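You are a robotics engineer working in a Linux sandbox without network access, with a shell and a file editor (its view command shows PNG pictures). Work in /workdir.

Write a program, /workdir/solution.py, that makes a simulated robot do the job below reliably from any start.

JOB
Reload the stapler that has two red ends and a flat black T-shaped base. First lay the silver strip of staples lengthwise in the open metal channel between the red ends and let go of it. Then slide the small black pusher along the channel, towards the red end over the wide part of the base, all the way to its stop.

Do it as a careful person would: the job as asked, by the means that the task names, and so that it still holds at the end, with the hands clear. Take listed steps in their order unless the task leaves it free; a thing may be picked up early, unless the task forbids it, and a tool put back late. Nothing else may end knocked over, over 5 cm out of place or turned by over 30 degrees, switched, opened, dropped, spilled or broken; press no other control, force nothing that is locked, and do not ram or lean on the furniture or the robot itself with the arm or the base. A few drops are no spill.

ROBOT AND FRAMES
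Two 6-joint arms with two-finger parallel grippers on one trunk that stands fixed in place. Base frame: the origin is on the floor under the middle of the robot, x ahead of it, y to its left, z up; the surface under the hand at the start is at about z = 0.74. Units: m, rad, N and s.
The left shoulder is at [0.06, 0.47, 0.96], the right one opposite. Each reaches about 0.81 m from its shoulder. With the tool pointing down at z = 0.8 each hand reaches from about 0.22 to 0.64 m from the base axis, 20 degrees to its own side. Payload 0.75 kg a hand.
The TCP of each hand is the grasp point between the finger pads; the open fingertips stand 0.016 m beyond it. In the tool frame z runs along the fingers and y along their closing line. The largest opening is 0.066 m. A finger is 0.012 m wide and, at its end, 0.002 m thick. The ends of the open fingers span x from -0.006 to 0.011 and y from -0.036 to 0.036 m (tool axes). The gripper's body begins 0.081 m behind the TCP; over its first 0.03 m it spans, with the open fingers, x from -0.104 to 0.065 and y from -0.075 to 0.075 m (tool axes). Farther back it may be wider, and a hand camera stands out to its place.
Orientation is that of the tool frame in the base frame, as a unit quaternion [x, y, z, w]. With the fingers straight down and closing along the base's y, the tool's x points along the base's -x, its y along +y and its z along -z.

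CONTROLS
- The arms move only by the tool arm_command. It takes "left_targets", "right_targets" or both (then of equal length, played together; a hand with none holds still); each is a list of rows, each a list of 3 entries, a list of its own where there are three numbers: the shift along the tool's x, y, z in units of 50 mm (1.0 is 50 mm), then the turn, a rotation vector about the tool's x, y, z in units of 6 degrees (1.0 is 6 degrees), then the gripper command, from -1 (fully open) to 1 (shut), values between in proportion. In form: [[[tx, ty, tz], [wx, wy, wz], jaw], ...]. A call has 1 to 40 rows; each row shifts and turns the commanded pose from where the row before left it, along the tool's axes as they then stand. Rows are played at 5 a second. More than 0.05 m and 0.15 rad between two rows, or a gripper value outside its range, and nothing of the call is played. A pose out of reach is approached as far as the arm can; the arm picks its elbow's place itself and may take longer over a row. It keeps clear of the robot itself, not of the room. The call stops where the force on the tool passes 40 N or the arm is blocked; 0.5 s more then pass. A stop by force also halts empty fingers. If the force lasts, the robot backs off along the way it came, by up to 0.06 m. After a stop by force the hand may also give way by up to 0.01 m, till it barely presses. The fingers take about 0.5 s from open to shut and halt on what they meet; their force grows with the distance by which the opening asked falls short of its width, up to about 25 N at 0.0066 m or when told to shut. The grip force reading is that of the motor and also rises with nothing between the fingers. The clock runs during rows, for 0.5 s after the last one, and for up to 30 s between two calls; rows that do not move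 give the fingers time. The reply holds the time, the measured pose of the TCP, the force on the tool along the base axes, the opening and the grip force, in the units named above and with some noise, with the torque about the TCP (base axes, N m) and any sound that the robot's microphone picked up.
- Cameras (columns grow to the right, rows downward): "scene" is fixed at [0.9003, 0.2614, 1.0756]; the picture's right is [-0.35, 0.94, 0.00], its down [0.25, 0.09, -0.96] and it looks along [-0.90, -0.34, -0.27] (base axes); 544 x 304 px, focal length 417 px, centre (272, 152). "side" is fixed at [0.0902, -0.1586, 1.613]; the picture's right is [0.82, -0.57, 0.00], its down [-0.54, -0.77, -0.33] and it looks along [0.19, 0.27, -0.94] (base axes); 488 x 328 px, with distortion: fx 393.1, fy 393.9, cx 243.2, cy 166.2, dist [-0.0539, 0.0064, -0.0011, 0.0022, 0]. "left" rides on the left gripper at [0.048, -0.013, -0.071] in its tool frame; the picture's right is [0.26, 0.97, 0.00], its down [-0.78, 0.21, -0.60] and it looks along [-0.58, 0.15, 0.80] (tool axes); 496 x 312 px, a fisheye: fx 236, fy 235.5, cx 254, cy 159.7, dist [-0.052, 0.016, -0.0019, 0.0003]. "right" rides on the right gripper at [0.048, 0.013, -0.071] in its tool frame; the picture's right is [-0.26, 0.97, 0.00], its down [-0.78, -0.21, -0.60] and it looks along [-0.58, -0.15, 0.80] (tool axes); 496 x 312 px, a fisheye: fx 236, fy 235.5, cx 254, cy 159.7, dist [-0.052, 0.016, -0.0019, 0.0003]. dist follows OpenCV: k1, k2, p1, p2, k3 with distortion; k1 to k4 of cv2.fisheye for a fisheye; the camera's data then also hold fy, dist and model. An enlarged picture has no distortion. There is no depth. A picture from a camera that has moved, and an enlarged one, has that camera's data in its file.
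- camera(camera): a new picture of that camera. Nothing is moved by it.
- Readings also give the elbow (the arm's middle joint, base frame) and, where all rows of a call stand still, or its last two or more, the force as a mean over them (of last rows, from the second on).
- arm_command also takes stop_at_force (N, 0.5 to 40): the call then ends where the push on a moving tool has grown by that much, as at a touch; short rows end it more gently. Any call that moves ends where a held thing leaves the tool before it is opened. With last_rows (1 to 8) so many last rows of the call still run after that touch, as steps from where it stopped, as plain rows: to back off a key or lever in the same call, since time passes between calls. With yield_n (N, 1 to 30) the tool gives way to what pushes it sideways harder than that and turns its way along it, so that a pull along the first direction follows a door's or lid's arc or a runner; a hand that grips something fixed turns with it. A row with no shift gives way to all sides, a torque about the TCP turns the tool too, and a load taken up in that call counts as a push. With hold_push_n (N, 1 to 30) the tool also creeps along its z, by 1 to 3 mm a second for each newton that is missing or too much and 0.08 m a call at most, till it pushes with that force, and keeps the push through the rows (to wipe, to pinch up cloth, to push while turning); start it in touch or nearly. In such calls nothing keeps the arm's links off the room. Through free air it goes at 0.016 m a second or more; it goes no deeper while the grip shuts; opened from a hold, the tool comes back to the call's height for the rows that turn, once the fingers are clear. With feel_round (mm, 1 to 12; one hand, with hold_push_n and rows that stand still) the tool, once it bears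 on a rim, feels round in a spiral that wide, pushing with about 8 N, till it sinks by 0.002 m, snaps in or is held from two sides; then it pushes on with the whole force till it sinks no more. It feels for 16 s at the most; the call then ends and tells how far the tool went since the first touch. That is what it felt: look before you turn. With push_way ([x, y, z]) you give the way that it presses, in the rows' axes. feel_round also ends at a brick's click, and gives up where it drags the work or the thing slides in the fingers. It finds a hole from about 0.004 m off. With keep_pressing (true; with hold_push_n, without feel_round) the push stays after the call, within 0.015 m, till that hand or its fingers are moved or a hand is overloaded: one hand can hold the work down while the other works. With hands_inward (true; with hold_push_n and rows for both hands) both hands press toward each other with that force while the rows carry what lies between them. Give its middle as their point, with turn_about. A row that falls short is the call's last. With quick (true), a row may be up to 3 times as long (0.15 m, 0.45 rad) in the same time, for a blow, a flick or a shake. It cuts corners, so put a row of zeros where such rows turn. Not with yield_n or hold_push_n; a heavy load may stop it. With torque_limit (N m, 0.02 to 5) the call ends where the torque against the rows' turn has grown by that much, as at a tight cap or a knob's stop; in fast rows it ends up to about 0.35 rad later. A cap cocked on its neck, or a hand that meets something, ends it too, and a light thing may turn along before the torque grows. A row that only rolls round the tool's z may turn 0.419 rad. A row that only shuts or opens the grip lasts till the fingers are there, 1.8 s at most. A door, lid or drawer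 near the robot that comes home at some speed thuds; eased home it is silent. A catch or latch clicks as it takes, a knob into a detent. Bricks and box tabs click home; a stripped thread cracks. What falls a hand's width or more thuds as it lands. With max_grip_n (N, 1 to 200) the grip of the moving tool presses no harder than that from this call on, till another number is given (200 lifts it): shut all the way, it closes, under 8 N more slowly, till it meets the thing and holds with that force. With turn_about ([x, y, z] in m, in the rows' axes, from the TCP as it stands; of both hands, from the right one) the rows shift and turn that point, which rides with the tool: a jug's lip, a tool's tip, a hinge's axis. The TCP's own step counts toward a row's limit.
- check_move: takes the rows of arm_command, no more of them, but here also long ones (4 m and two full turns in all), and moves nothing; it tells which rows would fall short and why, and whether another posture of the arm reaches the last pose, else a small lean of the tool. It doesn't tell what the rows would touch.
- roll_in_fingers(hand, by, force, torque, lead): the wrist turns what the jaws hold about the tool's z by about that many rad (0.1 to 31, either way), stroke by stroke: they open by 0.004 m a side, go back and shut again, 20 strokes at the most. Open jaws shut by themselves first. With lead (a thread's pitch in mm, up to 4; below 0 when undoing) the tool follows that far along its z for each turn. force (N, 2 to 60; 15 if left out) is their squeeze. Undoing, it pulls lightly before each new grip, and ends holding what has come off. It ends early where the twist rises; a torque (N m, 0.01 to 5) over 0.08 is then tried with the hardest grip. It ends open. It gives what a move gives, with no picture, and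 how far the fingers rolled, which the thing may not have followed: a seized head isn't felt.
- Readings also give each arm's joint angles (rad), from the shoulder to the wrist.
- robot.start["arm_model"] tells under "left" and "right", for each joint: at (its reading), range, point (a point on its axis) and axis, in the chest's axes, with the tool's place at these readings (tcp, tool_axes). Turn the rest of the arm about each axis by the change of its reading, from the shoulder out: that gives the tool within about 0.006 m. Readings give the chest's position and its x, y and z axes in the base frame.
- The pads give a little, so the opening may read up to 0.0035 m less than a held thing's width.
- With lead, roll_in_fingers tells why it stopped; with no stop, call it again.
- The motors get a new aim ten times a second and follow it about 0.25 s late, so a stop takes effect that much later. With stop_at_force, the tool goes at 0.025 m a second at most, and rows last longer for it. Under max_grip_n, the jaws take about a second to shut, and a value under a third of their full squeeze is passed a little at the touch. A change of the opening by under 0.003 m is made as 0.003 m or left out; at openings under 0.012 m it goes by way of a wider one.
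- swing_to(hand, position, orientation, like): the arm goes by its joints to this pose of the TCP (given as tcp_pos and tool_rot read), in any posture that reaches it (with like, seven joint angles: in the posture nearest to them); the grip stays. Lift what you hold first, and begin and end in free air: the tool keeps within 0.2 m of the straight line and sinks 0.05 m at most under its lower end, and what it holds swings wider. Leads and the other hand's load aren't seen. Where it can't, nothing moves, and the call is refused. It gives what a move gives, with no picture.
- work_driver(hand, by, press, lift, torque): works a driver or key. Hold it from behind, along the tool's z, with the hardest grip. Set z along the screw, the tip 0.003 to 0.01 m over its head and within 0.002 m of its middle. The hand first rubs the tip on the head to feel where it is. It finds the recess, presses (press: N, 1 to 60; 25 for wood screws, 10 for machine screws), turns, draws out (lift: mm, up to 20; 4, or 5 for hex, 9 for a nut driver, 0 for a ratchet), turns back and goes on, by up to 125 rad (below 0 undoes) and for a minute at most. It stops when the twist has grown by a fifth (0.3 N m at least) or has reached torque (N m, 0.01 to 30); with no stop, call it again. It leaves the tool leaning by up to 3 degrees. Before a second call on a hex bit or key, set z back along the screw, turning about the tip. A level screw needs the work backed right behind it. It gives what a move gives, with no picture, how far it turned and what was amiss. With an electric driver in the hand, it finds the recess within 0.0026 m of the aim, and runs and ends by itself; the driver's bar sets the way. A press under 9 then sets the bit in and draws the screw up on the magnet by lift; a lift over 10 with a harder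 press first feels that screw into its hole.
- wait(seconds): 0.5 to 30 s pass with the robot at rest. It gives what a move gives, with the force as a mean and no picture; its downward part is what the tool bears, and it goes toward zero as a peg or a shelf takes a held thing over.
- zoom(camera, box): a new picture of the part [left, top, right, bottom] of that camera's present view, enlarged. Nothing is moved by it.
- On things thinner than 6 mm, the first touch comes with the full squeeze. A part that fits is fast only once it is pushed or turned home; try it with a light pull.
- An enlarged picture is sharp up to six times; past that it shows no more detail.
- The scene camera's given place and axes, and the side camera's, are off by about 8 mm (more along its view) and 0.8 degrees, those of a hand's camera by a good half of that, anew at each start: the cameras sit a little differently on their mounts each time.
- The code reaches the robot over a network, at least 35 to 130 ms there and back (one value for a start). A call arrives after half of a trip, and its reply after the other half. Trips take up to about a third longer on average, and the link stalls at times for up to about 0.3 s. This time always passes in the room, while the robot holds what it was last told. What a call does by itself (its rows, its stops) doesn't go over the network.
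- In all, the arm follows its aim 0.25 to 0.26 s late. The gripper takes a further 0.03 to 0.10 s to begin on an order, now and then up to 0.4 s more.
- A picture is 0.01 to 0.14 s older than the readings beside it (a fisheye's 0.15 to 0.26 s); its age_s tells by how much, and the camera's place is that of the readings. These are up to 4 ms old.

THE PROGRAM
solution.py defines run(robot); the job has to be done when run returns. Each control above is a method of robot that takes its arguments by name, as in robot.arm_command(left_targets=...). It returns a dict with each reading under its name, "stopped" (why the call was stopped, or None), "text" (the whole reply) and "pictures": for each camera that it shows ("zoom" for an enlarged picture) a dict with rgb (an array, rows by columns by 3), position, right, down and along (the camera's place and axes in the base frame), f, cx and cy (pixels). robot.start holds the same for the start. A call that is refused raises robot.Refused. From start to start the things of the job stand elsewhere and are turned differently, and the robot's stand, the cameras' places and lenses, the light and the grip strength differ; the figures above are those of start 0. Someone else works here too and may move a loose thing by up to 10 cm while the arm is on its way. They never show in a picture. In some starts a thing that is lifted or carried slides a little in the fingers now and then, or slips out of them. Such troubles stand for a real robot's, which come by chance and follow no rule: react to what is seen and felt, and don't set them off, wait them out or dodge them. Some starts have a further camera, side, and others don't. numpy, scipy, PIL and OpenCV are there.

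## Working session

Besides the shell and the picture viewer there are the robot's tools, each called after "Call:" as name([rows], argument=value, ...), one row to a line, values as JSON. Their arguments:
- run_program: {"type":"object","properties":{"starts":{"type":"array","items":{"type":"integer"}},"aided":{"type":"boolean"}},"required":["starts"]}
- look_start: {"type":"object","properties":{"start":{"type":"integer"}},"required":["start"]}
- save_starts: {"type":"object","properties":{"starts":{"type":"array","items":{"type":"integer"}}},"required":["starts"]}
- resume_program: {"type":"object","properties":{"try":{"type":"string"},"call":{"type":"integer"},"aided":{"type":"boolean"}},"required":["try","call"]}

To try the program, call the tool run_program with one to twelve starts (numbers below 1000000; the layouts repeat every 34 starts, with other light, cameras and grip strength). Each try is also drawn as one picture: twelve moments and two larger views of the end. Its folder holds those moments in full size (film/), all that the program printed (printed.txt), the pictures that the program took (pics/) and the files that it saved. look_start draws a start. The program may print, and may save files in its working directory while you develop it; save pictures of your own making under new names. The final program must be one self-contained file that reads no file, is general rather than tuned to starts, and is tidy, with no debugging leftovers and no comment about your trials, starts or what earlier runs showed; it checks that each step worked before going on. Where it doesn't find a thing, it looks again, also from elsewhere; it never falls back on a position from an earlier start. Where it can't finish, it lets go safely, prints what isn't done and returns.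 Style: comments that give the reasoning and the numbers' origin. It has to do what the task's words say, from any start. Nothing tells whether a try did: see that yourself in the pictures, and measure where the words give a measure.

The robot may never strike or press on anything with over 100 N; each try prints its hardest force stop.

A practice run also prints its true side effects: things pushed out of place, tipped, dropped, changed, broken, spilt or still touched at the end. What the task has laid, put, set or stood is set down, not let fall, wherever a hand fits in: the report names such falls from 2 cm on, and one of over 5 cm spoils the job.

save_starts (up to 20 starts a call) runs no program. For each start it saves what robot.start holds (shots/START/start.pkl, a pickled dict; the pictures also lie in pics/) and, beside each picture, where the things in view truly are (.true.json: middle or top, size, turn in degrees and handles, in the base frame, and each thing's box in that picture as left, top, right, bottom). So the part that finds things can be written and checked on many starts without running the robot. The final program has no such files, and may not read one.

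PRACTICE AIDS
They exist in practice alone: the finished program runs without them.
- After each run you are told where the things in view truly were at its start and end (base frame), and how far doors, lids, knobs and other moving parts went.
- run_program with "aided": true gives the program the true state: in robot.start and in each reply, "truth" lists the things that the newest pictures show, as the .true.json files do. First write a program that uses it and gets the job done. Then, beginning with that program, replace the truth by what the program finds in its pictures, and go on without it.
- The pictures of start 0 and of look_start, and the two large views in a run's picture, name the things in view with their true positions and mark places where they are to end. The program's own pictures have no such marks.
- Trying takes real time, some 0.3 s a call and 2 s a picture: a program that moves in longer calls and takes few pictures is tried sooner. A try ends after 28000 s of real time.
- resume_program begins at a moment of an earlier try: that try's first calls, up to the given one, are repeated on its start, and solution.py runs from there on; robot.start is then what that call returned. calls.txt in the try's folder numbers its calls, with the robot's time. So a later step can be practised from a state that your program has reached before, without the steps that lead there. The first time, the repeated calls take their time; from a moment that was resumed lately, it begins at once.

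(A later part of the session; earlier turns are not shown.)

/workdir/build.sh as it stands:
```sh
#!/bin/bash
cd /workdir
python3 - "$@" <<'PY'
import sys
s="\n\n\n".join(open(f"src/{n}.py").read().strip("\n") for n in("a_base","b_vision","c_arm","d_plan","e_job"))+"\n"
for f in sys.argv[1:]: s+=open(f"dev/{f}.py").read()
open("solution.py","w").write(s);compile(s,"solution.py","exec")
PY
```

```bash
cd /workdir && sed -n 1,420p src/e_job.py
```

```text
# ------------------------------------------------------------------------------ the job

CLEAR_Z = TABLE_Z + 0.14        # fingertips over the robot's plate and all that is on the table
# How far a thing may be from where it is expected: on arrival, and after a short move.
ROUGHLY, CLOSELY = loose(15 * MM, 4 * DEG), loose(4 * MM, 1.5 * DEG)
NEAR_CHANNEL = 0.03             # twice that error: a strip that seems this near may lie in it
MOST_STEPS, MOST_SETBACKS = 40, 12      # the job takes 4 steps if nothing goes amiss


class Job:
    """The steps of the job.

    `stapler` and `strip` are their poses as last seen.  While a hand holds the strip, `errand`
    is the plan that it follows and `taken_at` the reading at which it closed.  `loaded` and
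    `closed` tell whether the last look showed the strip in the channel and the pusher at its stop.
    The triples given to `steer` and `settle` are the errors allowed along the hand, across it and
    in height, in mm; they shrink with the room that is left.
    """

    def __init__(self, robot):
        self.arms = [Arm(robot, side) for side in ("left", "right")]
        self.cameras = [Camera(robot, name) for name in ("scene", "side")
                        if name in robot.start["pictures"]]
        self.uncalibrated = list(self.arms)
        self.stapler = self.strip = self.errand = self.taken_at = None
        self.loaded = self.closed = False
        self.setbacks = self.setbacks_in_hand = 0
        self.tried = []                                    # the tool's poses for all grasps so far

    @property
    def aside(self):
        """Shifts the viewpoints as setbacks recur, in case glare or a shadow is to blame."""
        return shift(*np.array([0.02, 0.02, 0]) * (0, 1, -1)[self.setbacks // 2 % 3])

    @property
    def planner(self):
        return Planner(self.arms, self.stapler, self.tried)

    # ---- getting about

    def rise(self, arm):
        height = CLEAR_Z - (arm.pose @ TIP)[2, 3]
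        if height > 0.015:
            arm.move(raised(arm.pose, height))

    def park(self, arm, yaw=np.pi):
        """Out to its own side, where it neither hides the things nor meets the other hand."""
        pose = pointing_down(0.33, 0.45 if arm.name == "left" else -0.45, TABLE_Z + 0.2, yaw)
        if apart(arm.read, pose) > 0.02:
            self.rise(arm)
            arm.skew = np.eye(3)
            arm.move(pose)

    def hover(self, arm, pose):
        """Bring an empty hand to a pose, over everything, with the other hand out of the way."""
        for other in self.arms:
            if other is not arm:
                self.park(other)
        if apart(arm.pose, pose) > 0.03:
            self.rise(arm)
            height = CLEAR_Z - (pose @ TIP)[2, 3]
            if height > 0.03:
                arm.move(raised(pose, height))
        arm.move(pose)

    def calibrate(self, arm):
        """Find where the camera sits on the hand.

        It takes a light ground behind the black fingers, so the hand turns until nearly all of
        their outline shows.  One finger alone would make up half of it, which is not enough.
        """
        fits = []
        for yaw in np.array([180, 145, 215, 110, 250]) * DEG:
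            self.park(arm, yaw)
            corners = np.concatenate([finger.grown(8 * MM) for finger in fingers(arm.opening, 0.012)])
            picture = arm.look_at(apply(arm.pose, corners), mask_fingers=False)
            fits.append(fit_fingers(picture, inv(arm.mount), arm.opening))
            if fits[-1][1] > 0.92:
                break
        tool, share = max(fits, key=lambda fit: fit[1])
        if share < 0.7:
            raise Setback(f"the {arm.name} camera does not make out its fingers")
        arm.mount = inv(tool)

    # ---- finding the things

    def viewpoints(self, near):
        """The fixed cameras, then the hands' cameras over all the table, beginning near a pose."""
        yield from self.cameras
        if self.errand:
            yield self.errand.arm
            return
        # Each view covers about 0.25 m.  Near the robot the hand leans, to look down by the plate.
        poses = [self.aside @ pointing_down(x, y, CLEAR_Z + 0.01, np.pi, lean)
                 for x, lean in ((0.25, STEEP_LEAN), (0.36, STEEP_LEAN / 2), (0.42, 0))
                 for y in (0.25, 0.05, -0.15, 0.45, -0.35)]
        if near is not None:
            poses.sort(key=lambda pose: norm(pose[:3, 3] - near[:3, 3]))
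        for pose in poses:
            arm = self.arms[int(pose[1, 3] < 0)]
            self.hover(arm, pose)
            yield arm

    def view_stapler(self, camera, guess, margin):
        corners = np.concatenate([solid.grown(margin) for solid in STAPLER])
        return camera.look_at(apply(guess, corners))

    def find_stapler(self):
        last_seen = [] if self.stapler is None else [self.stapler]
        for camera in self.viewpoints(self.stapler):
            for guess in stapler_guesses(camera.overview()) + last_seen:
                picture = self.view_stapler(camera, guess, 0.02)
                expected = inv(picture.pose) @ guess
                seen = fit_stapler(picture, expected, expected, ROUGHLY)
                if seen is not None:
                    self.stapler = camera.locate(seen, guess)
                    return
        raise Setback("the stapler is nowhere to be seen")

    def see_stapler(self, arm, spread=CLOSELY):
        """Take the stapler's pose, and that of a held strip, from the hand's camera."""
        picture = self.view_stapler(arm, self.stapler, 2 * spread[0])
        if arm.held is not None:
            self.see_held(arm)
            picture.hide([STRIP.moved(inv(arm.mount) @ arm.held)], 1.5 * MM)
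        seen = fit_stapler(picture, inv(picture.pose) @ self.stapler, inv(arm.mount), spread)
        if seen is None:
            raise Setback("the stapler is not where it was")
        self.stapler = arm.locate(seen, self.stapler)

    def from_channel(self, point):
        """How far a point is from the channel, as seen from above."""
        return CHANNEL.distance(apply(inv(self.stapler), point) * (1, 1, 0) + (0, 0, RIM_Z))

    def hide_overhangs(self, picture, centre, radius):
        """Leave out what the robot's plate and the channel may hide of a strip near this point."""
        picture.hide_under_plate()
        if centre[2] < self.stapler[2, 3] + FLOOR_Z and self.from_channel(centre) < radius + STRIP_LENGTH:
            picture.hide([part.moved(inv(picture.pose) @ self.stapler) for part in UPPER_PARTS], 2 * MM)

    def seek_strip(self, camera, centre, radius):
        """The strip's pose in the camera's frame, if it lies within `radius` of a point."""
        reach = np.array([-1, 1]) * (radius + STRIP_LENGTH / 2)
        picture = camera.look_at(centre + grid(reach, reach).reshape(-1, 3))
        free = picture.free
        # It lies on the table or on the base, or, near the channel, also up there.
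        heights = (BASE_Z, RIM_Z) if self.from_channel(centre) < radius + NEAR_CHANNEL else (BASE_Z,)
        for height in heights:
            centre, picture.free = np.r_[centre[:2], TABLE_Z + height], free.copy()
            self.hide_overhangs(picture, centre, radius)
            for guess in seam_guesses(picture, centre, radius):
                seen = fit_strip(picture, inv(picture.pose) @ guess, ROUGHLY)
                if seen is not None:
                    return seen
        return None

    def find_strip(self):
        """Search everywhere.  Only its seams, in an enlarged picture, tell the strip from other bars."""
        for camera in self.viewpoints(self.strip):
            overview = camera.overview()
            places = [(guess[:3, 3], 0.025) for guess in strip_guesses(overview)]
            if camera in self.arms:
                places.insert(0, (overview.on_level(overview.centre, TABLE_Z), 0.13))
            for centre, radius in places:
                seen = self.seek_strip(camera, centre, radius)
                if seen is not None:
                    self.strip = levelled(camera.eye @ seen)
                    self.strip[2, 3] = max(self.strip[2, 3], TABLE_Z + STRIP_HEIGHT)
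                    return
        raise Setback("the strip of staples is nowhere to be seen")

    def see_strip(self, arm):
        picture = arm.look_at(apply(self.strip, STRIP.grown(0.016)))
        self.hide_overhangs(picture, self.strip[:3, 3], 0)
        seen = fit_strip(picture, inv(picture.pose) @ self.strip, CLOSELY)
        if seen is None:
            raise Setback("the strip is not where it was")
        self.strip = arm.locate(seen, self.strip)

    def see_held(self, arm):
        """The strip may slide in the fingers, or pivot between their tips.

        Where glare hides its seams, the opening still tells that it is there, as last seen.
        """
        if not arm.gripping:
            raise Setback(f"the fingers, {arm.opening / MM:.0f} mm apart, do not hold the strip")
        picture = arm.look_at(apply(arm.pose @ arm.held, STRIP.grown(0.016)))
        for pitch in np.array([0, -15, 15, -30, 30]) * DEG:
            guess = inv(arm.mount) @ TIP @ turn(y=pitch) @ inv(TIP) @ arm.held
            seen = fit_strip(picture, guess, (6 * MM, MM, 2 * MM, 2 * DEG, 6 * DEG, 2 * DEG))
            if seen is not None:
                arm.held = arm.mount @ seen
                return

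    # ---- moving the strip

    def approach(self):
        """Bring a hand over the strip, and return the plan by which it is to move it."""
        for _ in range(4):
            plan = self.planner.plan(self.strip)
            arm = plan.arm
            self.hover(arm, raised(plan.strip, 0.11) @ plan.grasp)
            if self.planner.by_channel(plan.strip):
                self.see_stapler(arm, ROUGHLY)             # seen from one place, both share their error
            # First within the cameras' error, then as far as someone may have moved it.
            for radius in (0.04, 0.12):
                seen = self.seek_strip(arm, plan.strip[:3, 3], radius)
                if seen is not None:
                    break
            else:
                self.tried.append(plan.strip @ plan.grasp)
                raise Setback("the strip is not where it was")
            if (arm.eye @ seen)[:3, 0] @ plan.strip[:3, 0] < 0:
                seen = seen @ HALF_TURN
            self.strip = arm.locate(seen, plan.strip)
            if self.planner.still_suits(plan, self.strip):
                return plan
        raise Setback("the strip does not keep still")

    def drag(self, plan):
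        """Draw the strip away from the robot's plate, with the shut fingers resting on it."""
        arm = plan.arm

        def off(out, height):
            return shift(out, 0, height) @ self.strip @ plan.grasp

        arm.steer(lambda: off(0.03, 0.05), self.see_strip, (12, 12, 12))
        arm.open_to(0)
        # Any nearer, the fingers would hide the strip.
        arm.steer(lambda: off(0.02, 0.012), self.see_strip, (5, 5, 5))
        arm.settle(off(0, 0.004), (2, 2, 3))
        for pose in (off(0, 0), plan.target @ off(0, 0)):
            arm.move(pose, SLOW, press=5 * MM)             # up to 15 N, as the arm gives 1 mm to 3 N
        self.strip = plan.target @ self.strip
        arm.move(off(0, 0.03), SLOW)
        self.let_go(arm)

    def pick(self, plan):
        """Come down on the strip in three steps, looking after each; grip it and lift it."""
        arm = plan.arm

        def above(height):
            return lambda: raised(self.strip, height) @ plan.grasp

        arm.open_to(GRASP_OPENING)
        arm.steer(above(0.05), self.see_strip, (12, 12, 12))
        arm.steer(above(0.014), self.see_strip, (5, 2.5, 4))
        arm.steer(above(0), self.see_strip, (6, 3, 1.3))
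        self.errand, self.taken_at, self.setbacks_in_hand = plan, arm.read, 0
        arm.held = inv(arm.pose) @ self.strip
        arm.held[1, 3] = 0                                 # the jaws centre it
        arm.open_to(0)
        if not arm.gripping:
            raise Setback("the fingers missed the strip")
        way = self.planner.way_out(self.strip, arm.pose)
        if way is not None:
            arm.move(shift(*way) @ arm.pose, SLOW)
        lifted = raised(arm.pose, 0.045)                   # over the base and the other things, 3 cm high
        arm.steer(lambda: lifted, self.see_held, (15, 15, 7))

    def carry(self, arm, goal):
        """Bring the held strip over the place that it has at the tool's pose `goal`.

        It stays low for as long as the way is free, so that it does not fall far if it slips.
        """
        def height(pose):
            return apply(pose @ arm.held, STRIP_ENDS)[:, 2].min() - self.stapler[2, 3]

        way = (goal @ arm.held - arm.pose @ arm.held)[:3, 3] * (1, 1, 0)
        for rest in np.arange(0.06, norm(way), 0.025):
            low = shift(*-rest * unit(way)) @ raised(goal, height(arm.pose) - height(goal))
            if self.planner.is_free(arm, low, 0.03):       # twice the error of the stapler's place
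                arm.move(low)
                break
        # Over the pusher, or else over the robot's plate, by the 12 mm that the arm may sag unread.
        for level in (0.088, 0.12):
            arm.move(raised(arm.pose, level - height(arm.pose)), 2 * SLOW)
            high = raised(goal, level - height(goal))
            if self.planner.is_free(arm, high, 0.012):
                break
        arm.move(high)

    def place(self, arm, target):
        """Carry the strip to a target in the stapler's frame and let go of it there."""
        def over(height):
            tool = self.stapler @ target @ inv(arm.held)
            if target[2, 3] > RIM_Z:
                # However deep the strip now sits in the fingers, it is they that stop at the rim.
                height += RIM_Z - apply(inv(self.stapler) @ tool, TIP_ENDS)[:, 2].min()
            return raised(tool, height)

        self.carry(arm, over(0))
        self.see_stapler(arm, ROUGHLY)
        arm.steer(lambda: over(25 * MM), self.see_stapler, (6, 4, 4))
        if target[2, 3] > RIM_Z:
            # Both ends are lined up to under half of the 3 mm of play before they enter.
            arm.steer(lambda: over(9 * MM), self.see_stapler, (6, 1.3, 3))
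            arm.steer(lambda: over(0.5 * MM), self.see_stapler, (8, 2.2, 1.8))
        else:
            arm.steer(lambda: over(1.5 * MM), self.see_held, (10, 10, 2))
        self.let_go(arm)

    def put_back(self, arm):
        """Lower the held strip to where it was taken from."""
        back = raised(arm.corrected(self.taken_at), 2 * MM)
        back = shift(max(0, -before_plate(back @ arm.held))) @ back
        self.carry(arm, back)
        arm.move(back, SLOW)

    def let_go(self, arm):
        """Open by 2 mm a side, which keeps off the channel's walls; rise, and only then open wide."""
        if arm.held is not None:
            self.strip, arm.held, self.errand = arm.pose @ arm.held, None, None
        if arm.jaw == 1:
            arm.open_to(max(arm.opening, STRIP_WIDTH) + 4 * MM)
        self.rise(arm)
        if arm.jaw > -1:
            arm.open_to(FULL_OPENING)

    # ---- the pusher

    def behind_tab(self, travel, height=0.0):
        """The tool's pose with the fingertips' leading corner on the tab's back, at that travel.

        They meet it halfway up, 1 cm over the rear end.  The fingers widen by 20 degrees towards
        the hand, so they lean by a little more, and the tips touch first.
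        """
        back = TAB.corners[:, 0].min() - TAB.radius + travel
        return self.stapler @ pointing_down(back - 5.5 * MM, 0, 60 * MM + height, np.pi, -24 * DEG)

    def inspect(self):
        """Look into the channel; returns the hand that looked and the pusher's travel."""
        overlook = self.stapler @ self.aside @ pointing_down(-0.09, 0, 0.14, np.pi)
        arm = max(self.arms, key=lambda arm: min(arm.ease(overlook), arm.ease(self.behind_tab(TRAVEL))))
        self.hover(arm, overlook)
        self.see_stapler(arm, ROUGHLY)
        picture = arm.look_at(apply(self.stapler, CHANNEL.grown(0.012)))
        stapler = inv(picture.pose) @ self.stapler
        travel = fit_pusher(picture, stapler)
        midway = shift(IN_CHANNEL[0, 3] + (travel or 0) / 2, 0, FLOOR_Z + STRIP_HEIGHT)
        seen = fit_strip(picture, stapler @ midway, (12 * MM, 3 * MM, 8 * MM, DEG, 4 * DEG, 2 * DEG))
        self.loaded = False
        if seen is not None:
            self.strip = picture.pose @ seen
            # An end that rides on a wall would be 12 mm too high.
            ends = apply(inv(stapler) @ seen, STRIP_ENDS)
            self.loaded = bool((abs(ends[:, 1:] - (0, FLOOR_Z)) < 6 * MM).all())
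        self.closed = self.loaded and travel is not None and travel > TRAVEL - 2 * MM
        return arm, travel

    def push(self, arm, travel):
        """Come down 12 mm behind the tab and slide it to its stop, aiming 2 mm beyond."""
        if travel is None:
            raise Setback("the pusher does not show")
        arm.open_to(4 * MM)                                # both tips bear on the 16 mm wide tab
        arm.steer(lambda: self.behind_tab(travel - 0.015, 0.03), self.see_stapler, (5, 5, 5))
        arm.steer(lambda: self.behind_tab(travel - 0.012), self.see_stapler, (5, 2, 3))
        arm.steer(lambda: self.behind_tab(TRAVEL + 2 * MM), self.see_stapler, (3, 4, 4))
        arm.move(self.behind_tab(TRAVEL - 0.012, 0.005), SLOW)
        self.let_go(arm)

    # ---- the whole

    def advance(self, lost):
        """Do the next step, as the things now stand.  If `lost`, look for them first."""
        while self.uncalibrated:
            self.calibrate(self.uncalibrated[0])
            del self.uncalibrated[0]
        if lost:
            self.find_stapler()
        if self.errand:
            self.place(self.errand.arm, self.errand.target)
            return
        if self.strip is None or lost and self.from_channel(self.strip[:3, 3]) > NEAR_CHANNEL:
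            self.find_strip()
        if self.from_channel(self.strip[:3, 3]) <= NEAR_CHANNEL:
            arm, travel = self.inspect()
            if self.loaded:
                if not self.closed:
                    self.push(arm, travel)
                return
            seen = self.seek_strip(arm, self.strip[:3, 3], 0.1)
            if seen is None:
                self.find_strip()
            else:
                self.strip = arm.eye @ seen
        plan = self.approach()
        self.tried.append(self.strip @ plan.grasp)
        if plan.hold is None:
            self.drag(plan)
        else:
            self.pick(plan)

    def recover(self, give_up=False):
        """Get the hands clear after a setback; a strip that is still held gets three tries."""
        for arm in self.arms:
            if arm.held is not None and arm.gripping:
                self.setbacks_in_hand += 1
                if self.setbacks_in_hand < 3 and not give_up:
                    continue
                self.put_back(arm)
            self.let_go(arm)


def run(robot):
    job = Job(robot)
    lost = True
    for _ in range(MOST_STEPS):
        try:
            if lost:
                job.recover()
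            job.advance(lost)
            lost = False
        except (Setback, robot.Refused) as setback:
            print("Setback:", setback)
            job.setbacks, lost = job.setbacks + 1, True
        if job.closed or job.setbacks == MOST_SETBACKS:
            break
    try:
        job.recover(give_up=True)
```

```bash
cd /workdir && sed -n 420,440p src/e_job.py; cat src/c_arm.py; cat dev/wrap.py; cat dev/q.py; cat dev/s.sh
```

```text
        job.recover(give_up=True)
        for arm in job.arms:
            job.park(arm)
    except (Setback, robot.Refused) as setback:
        print("The hands are not clear:", setback)
    if job.closed:
        print("Done: the strip lies in the channel and the pusher is at its stop.")
    elif job.loaded:
        print("Not done: the strip lies in the channel, but the pusher is not at its stop.")
    else:
        print("Not done: the strip is not in the channel, and the pusher is not at its stop.")
# ------------------------------------------------------------------------------ the robot

# Strides, in m a row: 0.12 m/s in free air, and a third of that close to things.
BRISK, SLOW = 0.024, 0.008


class Setback(Exception):
    """A step did not go as planned; the job looks again and takes it up anew."""


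class Camera:
    """A fixed camera, and what a hand's camera has in common with one."""

    def __init__(self, robot, name):
        self.robot, self.name = robot, name
        self.lens = robot.start["pictures"][name]

    @property
    def eye(self):
        return camera_pose(self.lens)

    def overview(self):
        return Picture(self.robot.camera(camera=self.name)["pictures"][self.name], self.eye)

    def look_at(self, points):
        """An enlarged picture of these points, as far as they lie within 43 degrees of its axis."""
        lens, points = self.lens, apply(inv(self.eye), points)
        off_axis = np.minimum(np.arctan2(norm(points[:, :2], axis=1), points[:, 2]), 43 * DEG)
        radius = off_axis if lens.get("model") == "fisheye" else np.tan(off_axis)
        pixels = unit(points[:, :2]) * radius[:, None] * lens["f"] + (lens["cx"], lens["cy"])
        size = np.array(np.shape(lens["rgb"])[1::-1])
        low = np.clip(pixels.min(0), 0, size - 60)
        box = np.r_[low, np.clip(pixels.max(0), low + 60, size)].astype(int).tolist()
        return Picture(self.robot.zoom(camera=self.name, box=box)["pictures"]["zoom"], self.eye)

    def locate(self, seen, expected):
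        """The pose of a thing that is `seen` in the camera's frame."""
        pose = levelled(self.eye @ seen)
        pose[2, 3] = expected[2, 3]
        return pose


class Arm(Camera):
    """One arm with its gripper and camera.

    `read` is the tool's pose by the motors and `aim` the pose last commanded.  `pose` is the
    reading turned by `skew`, the error in its orientation as far as the camera has shown it.
    `mount` is the camera's pose in the tool frame, and `held` that of the strip in the fingers.
    """

    def __init__(self, robot, side):
        super().__init__(robot, side)
        start = robot.start
        model = start["arm_model"][side]
        chest = frame(squared(np.transpose(start["chest axes"])), start["chest position"])
        self.used = np.any(model["axis"], axis=1)          # one of the seven entries is a blank
        self.axes = unit(np.array(model["axis"])[self.used]) @ chest[:3, :3].T
        self.pivots = apply(chest, np.array(model["point"])[self.used])
        self.limits = np.array(model["range"])[self.used].T
        self.limits[0, 4] = 0.1                            # a straight wrist would have to flip
        self.first_joints = np.array(model["at"])[self.used]
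        self.first_pose = chest @ frame(squared(np.transpose(model["tool_axes"])), model["tcp"])
        self.note(start)
        self.aim, self.jaw, self.skew, self.held = self.read, -1.0, np.eye(3), None
        self.mount = inv(self.read) @ camera_pose(self.lens)
        # Friction halts each joint short of its aim, by 1 cm at the tool for the shoulder.  These
        # are typical lags for falling and for rising angles; each free move corrects them.
        self.lags = np.outer((-1, 1), (2.5, 15, 9, 3, 3, 2)) * 1e-3

    def note(self, reply):
        self.read = frame(Rotation.from_quat(reply[self.name + "_tool_rot"]).as_matrix(),
                          reply[self.name + "_tcp_pos"])
        # The angles are rounded to half a millimetre at the tool; the pose gives them finer.
        self.joints = self.solve(self.read, np.array(reply[self.name + "_joint angles"])[self.used])
        self.opening = reply[self.name + "_grip_width"]

    def corrected(self, read):
        return frame(self.skew @ read[:3, :3], read[:3, 3])

    def as_read(self, pose):
        return frame(self.skew.T @ pose[:3, :3], pose[:3, 3])

    @property
    def pose(self):
        return self.corrected(self.read)

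    @property
    def gripping(self):
        """Shut on something as wide as the strip, less the 3.5 mm that the pads may give."""
        return self.jaw == 1 and STRIP_HEIGHT - 4 * MM < self.opening < STRIP_WIDTH + 3 * MM

    # ---- looking

    @property
    def eye(self):
        return self.pose @ self.mount

    def overview(self):
        return self.look_at(apply(self.eye, [(-1, 0, 1), (1, 0, 1), (0, -1, 1), (0, 0.4, 1)]))

    def look_at(self, points, mask_fingers=True):
        picture = super().look_at(points)
        if mask_fingers:
            whole = fingers(self.opening, 0.085)
            picture.hide([finger.moved(inv(self.mount)) for finger in whole], 1.2 * MM)
        return picture

    def locate(self, seen, expected):
        """The pose of a thing that is `seen` in the camera's frame.

        Things lie level and keep their heading, so what seems otherwise is put down to the
        hand's skew, unless it is more than twice the 6 degrees that the readings may be off.
        """
        skew = levelled(expected)[:3, :3] @ (self.read @ self.mount @ seen)[:3, :3].T
        if norm(rotvec(skew)) < 13 * DEG:
            self.skew = skew
        return self.eye @ seen

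    # ---- kinematics

    def forward(self, joints):
        """The tool's pose and its Jacobian."""
        link, axes, pivots = np.eye(4), [], []
        for axis, pivot, angle in zip(self.axes, self.pivots, joints - self.first_joints):
            axes.append(link[:3, :3] @ axis)
            pivots.append(apply(link, pivot))
            spin = rotation(axis * angle)
            link = link @ frame(spin, pivot - spin @ pivot)
        tool = link @ self.first_pose
        return tool, np.c_[np.cross(axes, tool[:3, 3] - np.array(pivots)), axes].T

    def solve(self, goal, joints):
        """The joint angles near `joints` that bring the reading to `goal`, or closest to it."""
        for _ in range(25):
            tool, jacobian = self.forward(joints)
            # The roll is kept apart so that the last joint takes all of it, however large.
            local = tool[:3, :3].T @ goal[:3, :3]
            roll = np.arctan2(local[1, 0] - local[0, 1], local[0, 0] + local[1, 1])
            miss = np.r_[goal[:3, 3] - tool[:3, 3], np.cross(tool[:3, 2], goal[:3, 2])]
            if norm(miss) + abs(roll) < 2e-5:              # a fifth of the readings' last digit
                break
            step = np.linalg.solve(jacobian.T @ jacobian + 1e-5 * np.eye(6), jacobian.T @ miss)
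            joints = joints + step / max(1, abs(step).max() / 0.3)
            joints[5] += roll * (jacobian[3:, 5] @ tool[:3, 2])
        return joints

    def slack(self, goal, joints):
        """How far (rad) these angles keep from their limits; below 0 if they miss `goal`."""
        if norm(difference(self.forward(joints)[0], goal)) > MM:
            return -1.0
        return min((joints - self.limits[0]).min(), (self.limits[1] - joints).min())

    def ease(self, pose):
        """The joints' slack at a pose, reached by any roll of the wrist."""
        goal = self.as_read(pose)
        joints = self.solve(goal, self.joints)
        joints[5] = (joints[5] + np.pi) % (2 * np.pi) - np.pi
        return self.slack(goal, joints)

    def route(self, goal, stride):
        """Joint angles, row by row, for a straight way to `goal` that starts and ends gently."""
        goal = self.as_read(goal)
        axes, way = self.read[:3, :3], goal[:3, 3] - self.read[:3, 3]
        tilt = np.cross(axes[:, 2], goal[:3, 2])
        tilt = unit(tilt) * np.arctan2(norm(tilt), axes[:, 2] @ goal[:3, 2])
        short = heading((rotation(tilt) @ axes).T @ goal[:3, :3])
        # In free air the wrist may roll the long way round.  A joint at its limit may leave it.
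        rolls = (short, short - np.sign(short) * 2 * np.pi) if stride == BRISK else (short,)
        least = min(0.02, self.slack(self.read, self.joints) - 0.005)
        for roll in rolls:
            count = int(np.ceil(np.pi / 2 * max(norm(way) / stride, np.hypot(roll, norm(tilt)) / 0.1)))
            route = [self.joints]
            for part in np.sin(np.linspace(0, np.pi / 2, count + 2)[1:]) ** 2:
                pose = frame(rotation(tilt * part) @ axes @ rotation((0, 0, roll * part)),
                             self.read[:3, 3] + way * part)
                route.append(self.solve(pose, route[-1]))
                if self.slack(pose, route[-1]) < least:
                    break
            else:
                return route
        raise Setback(f"the {self.name} hand does not reach {goal[:3, 3].round(3)}")

    # ---- moving

    def play(self, aims):
        """Command these poses, one a row: 40 rows a call, in units of 50 mm and 6 degrees."""
        for first in range(0, len(aims), 40):
            rows, aim = [], self.aim
            for pose in aims[first:first + 40]:
                step, aim = inv(aim) @ pose, pose
                rows.append([(step[:3, 3] / 0.05).tolist(), (rotvec(step[:3, :3]) / (6 * DEG)).tolist(),
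                             self.jaw])
            reply = self.robot.arm_command(**{self.name + "_targets": rows})
            self.note(reply)
            trouble = reply["stopped"] or "; ".join(key for key in reply if "out of reach" in key)
            self.aim = self.read if trouble else aim
            if trouble:
                raise Setback(f"the {self.name} arm stopped: {trouble}")

    def move(self, pose, stride=BRISK, press=0.0):
        """Go straight to a pose, by at most `stride` a row, leading each joint by its lag.

        With `press`, the whole way is commanded that much lower, to bear on something.
        """
        route = self.route(pose, stride)
        lead = self.solve(self.aim, self.joints) - self.joints
        sense, farthest, aims = np.zeros(6), self.joints, []
        for joints in route[1:]:
            moving = abs(joints - farthest) > 0.001        # less is below the motors' resolution
            sense = np.where(moving, np.sign(joints - farthest), sense)
            farthest = np.where(moving | ((joints - farthest) * sense > 0), joints, farthest)
            lead = np.select([sense < 0, sense > 0], list(self.lags), lead)
            if not aims:
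                aims.append(self.joints + 0.7 * lead)      # take up the play, so that all start together
            aims.append(farthest + lead)
        self.play([shift(z=-press) @ self.forward(joints)[0] for joints in aims])
        if not press:
            for lags, moved in zip(self.lags, (sense < 0, sense > 0)):
                lags[moved] += 0.7 * (np.clip(aims[-1] - self.joints, -0.035, 0.035) - lags)[moved]

    def miss(self, goal, within):
        """How far the held strip's ends, or else the fingertips, are from their places at `goal`.

        It is given in units of `within`: the mm allowed along the hand's x, across it and in height.
        """
        points = TIP_ENDS if self.held is None else apply(self.held, STRIP_ENDS)
        error = (apply(self.pose, points) - apply(goal, points)) @ levelled(goal)[:3, :3]
        return (abs(error) / MM / within).max()

    def settle(self, goal, within):
        """Move slowly, and again if friction left the readings short of the goal."""
        for _ in range(5):
            self.move(goal, SLOW)
            if self.miss(goal, within) < 0.8:
                break

    def steer(self, goal, look, within):
        """Move and `look` in turn, until a picture shows the hand at `goal()`."""
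        for _ in range(6):
            self.settle(goal(), within)
            look(self)
            if self.miss(goal(), within) < 1:
                return
        raise Setback(f"the {self.name} hand does not settle where it should")

    def open_to(self, opening):
        self.jaw = float(np.clip(1 - 2 * opening / FULL_OPENING, -1, 1))
        self.play([self.aim] * 3)                          # 0.6 s; the fingers take 0.5 s




# ---- development logging (not part of the final program)
import pickle as _pickle, traceback as _tb, time as _time
np.set_printoptions(precision=2, suppress=True, linewidth=200)
_LOG = []; _OUT = []; _FITS = []; _TR = {}
def _P(*a):
    _OUT.append(" ".join(str(x) for x in a).replace("\n", ""))
_print = print
def print(*a):
    _P("PRINT", *a); _print(*a)
def _d6(v): return (np.asarray(v) / ([MM] * 3 + [DEG] * 3)).round(1)
def _p6(T): return _d6(np.r_[T[:3, 3], Rotation.from_matrix(T[:3, :3]).as_euler("xyz")])
class _Spy:
    def __init__(s, r): s._r = r; s.start = r.start; s.Refused = r.Refused
    def __getattr__(s, n):
        f = getattr(s._r, n)
        def g(**k):
            r = f(**k); _LOG.append((n, k, r))
            for t in r.get("truth") or []:
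                if t["name"] in ("staple strip", "booklet stapler"):
                    v = (t.get("centre"), t.get("yaw"))
                    if _TR.get(t["name"]) != v: _TR[t["name"]] = v; _P("   TRUTH", t["name"], *v)
            for key in r:
                if "sound" in key or "heard" in key: _P("   SOUND", key, r[key])
            return r
        return g
_move = Arm.move
def _mv(self, pose, *a, **k):
    d0 = difference(self.pose @ TIP, pose @ TIP)
    try:
        _move(self, pose, *a, **k)
    finally:
        r = _LOG[-1][2] if _LOG else {}
        _P(f"#{len(_LOG)} t={r.get('t')} {self.name} move", _d6(d0), "miss", _d6(difference(pose @ TIP, self.pose @ TIP))[:3], "w", self.opening, "F", r.get(self.name + "_contact_force"))
Arm.move = _mv
_pi = Picture.__init__
def _pinit(self, data, pose):
    _pi(self, data, pose); self._n = len(_LOG)
Picture.__init__ = _pinit
def _wrapfit(name):
    f = globals()[name]
    def g(picture, guess, *a):
        r = f(picture, guess, *a)
        _FITS.append((name, picture._n, picture.pose, np.packbits(picture.free > .5), guess, a, r))
        X = r[0] if isinstance(r, tuple) else r
        _P(f"#{picture._n} fit{len(_FITS)-1} {name}", None if X is None else (_p6(inv(guess) @ X) if np.shape(X) == (4, 4) else X), r[1] if isinstance(r, tuple) else "")
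        return r
    globals()[name] = g
for _n in ("fit_stapler", "fit_strip", "fit_fingers", "fit_pusher"):
    if _n in globals(): _wrapfit(_n)
def _wrapm(name, after=None, Job=Job):
    f = getattr(Job, name, None)
    if f is None: return
    def g(self, *a, **k):
        t = _time.process_time()
        if after is None: _P(">>", name, *[getattr(x, "name", "") for x in a])
        r = f(self, *a, **k)
        if after: _P("  ", name, *after(self, a, r), f"cpu {_time.process_time()-t:.1f}")
        return r
    setattr(Job, name, g)
for _n in ("pick", "place", "push", "find_strip", "calibrate", "put_back", "approach", "carry", "drag", "recover", "let_go"): _wrapm(_n)
_wrapm("plan", lambda s, a, r: (r.arm.name, round(r.cost, 2), "strip", _p6(r.strip), "grasp", _p6(r.grasp @ TIP @ turn(x=np.pi)), "target", _p6(r.target)), Planner)
_wrapm("open_to", lambda s, a, r: (a[0], s.opening), Arm)
_wrapm("find_stapler", lambda s, a, r: (_p6(s.stapler),))
_wrapm("see_stapler", lambda s, a, r: ("tips", _p6(inv(s.stapler) @ a[0].pose @ TIP)[:3], "skew", (rotvec(a[0].skew) / DEG).round(1), *(() if a[0].held is None else ("ends", (apply(inv(s.stapler) @ a[0].pose @ a[0].held, STRIP_ENDS) / MM).round(1), "grasp", _p6(inv(a[0].held) @ TIP @ turn(x=np.pi))))))
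_wrapm("see_strip", lambda s, a, r: ("tips", _p6(inv(s.strip) @ a[0].pose @ TIP @ turn(x=np.pi)), "skew", (rotvec(a[0].skew) / DEG).round(1)))
_wrapm("inspect", lambda s, a, r: (r[0].name, "travel", r[1], "loaded", s.loaded, "ends", (apply(inv(s.stapler) @ s.strip, STRIP_ENDS) / MM).round(1)))
_run = run
def run(robot):
    try:
        _run(_Spy(robot))
    except BaseException:
        _OUT.append(_tb.format_exc()); raise
    finally:
        _pickle.dump((robot.start, _LOG, _FITS), open("log.pkl", "wb"))
        open("out.txt", "w").write("\n".join(_OUT) + "\n")
# per-run digest: why each setback happened, bites, release heights
import sys,glob,re
for pre in sys.argv[1:]:
  for d in sorted(glob.glob(f'runs/{pre}*')):
    L=[re.sub(r'\[ ','[',re.sub(' +',' ',l.strip())) for l in open(d+'/out.txt')]
    out=[];moved=False;first=True;bites=[];lastfit='';rel=''
    for l in L:
        if l.startswith('>> approach'): moved=False
        if l.startswith('TRUTH staple'): moved=l[19:]
        if re.match(r'#\d+ fit\d',l): lastfit=' '.join(l.split()[:2])
        if 'Setback' in l: out.append(f'{l[15:60]} ({lastfit}; moved={moved})')
        m=re.search(r'see_stapler.*ends (\[\[.*\]\]) grasp \[(\S+) \S+ (\S+)',l)
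        if m: bites.append(m[3]);rel=m[1]
    print(d[5:],'bites',*bites,'rel',rel,*out)
#!/bin/bash
# short summary of runs: s.sh prefix
for d in /workdir/runs/$1*; do echo "== $(basename $d)"; grep -E "PRINT Setback|PRINT Not|PRINT The| plan | inspect |Error|>> put_back" $d/out.txt | sed 's/  */ /g; s/\[ /[/g' | cut -c1-170; done
```

```bash
cd /workdir && ./build.sh wrap && awk 'length>108' solution.py | head; ls runs | tail -5
```

```text
        _P(f"#{len(_LOG)} t={r.get('t')} {self.name} move", _d6(d0), "miss", _d6(difference(pose @ TIP, self.pose @ TIP))[:3], "w", self.opening, "F", r.get(self.name + "_contact_force"))
        _P(f"#{picture._n} fit{len(_FITS)-1} {name}", None if X is None else (_p6(inv(guess) @ X) if np.shape(X) == (4, 4) else X), r[1] if isinstance(r, tuple) else "")
for _n in ("pick", "place", "push", "find_strip", "calibrate", "put_back", "approach", "carry", "drag", "recover", "let_go"): _wrapm(_n)
_wrapm("plan", lambda s, a, r: (r.arm.name, round(r.cost, 2), "strip", _p6(r.strip), "grasp", _p6(r.grasp @ TIP @ turn(x=np.pi)), "target", _p6(r.target)), Planner)
_wrapm("see_stapler", lambda s, a, r: ("tips", _p6(inv(s.stapler) @ a[0].pose @ TIP)[:3], "skew", (rotvec(a[0].skew) / DEG).round(1), *(() if a[0].held is None else ("ends", (apply(inv(s.stapler) @ a[0].pose @ a[0].held, STRIP_ENDS) / MM).round(1), "grasp", _p6(inv(a[0].held) @ TIP @ turn(x=np.pi))))))
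_wrapm("see_strip", lambda s, a, r: ("tips", _p6(inv(s.strip) @ a[0].pose @ TIP @ turn(x=np.pi)), "skew", (rotvec(a[0].skew) / DEG).round(1)))
_wrapm("inspect", lambda s, a, r: (r[0].name, "travel", r[1], "loaded", s.loaded, "ends", (apply(inv(s.stapler) @ s.strip, STRIP_ENDS) / MM).round(1)))
019_start1051
019_start1052
019_start1053
020_start1052
021_start1052
```

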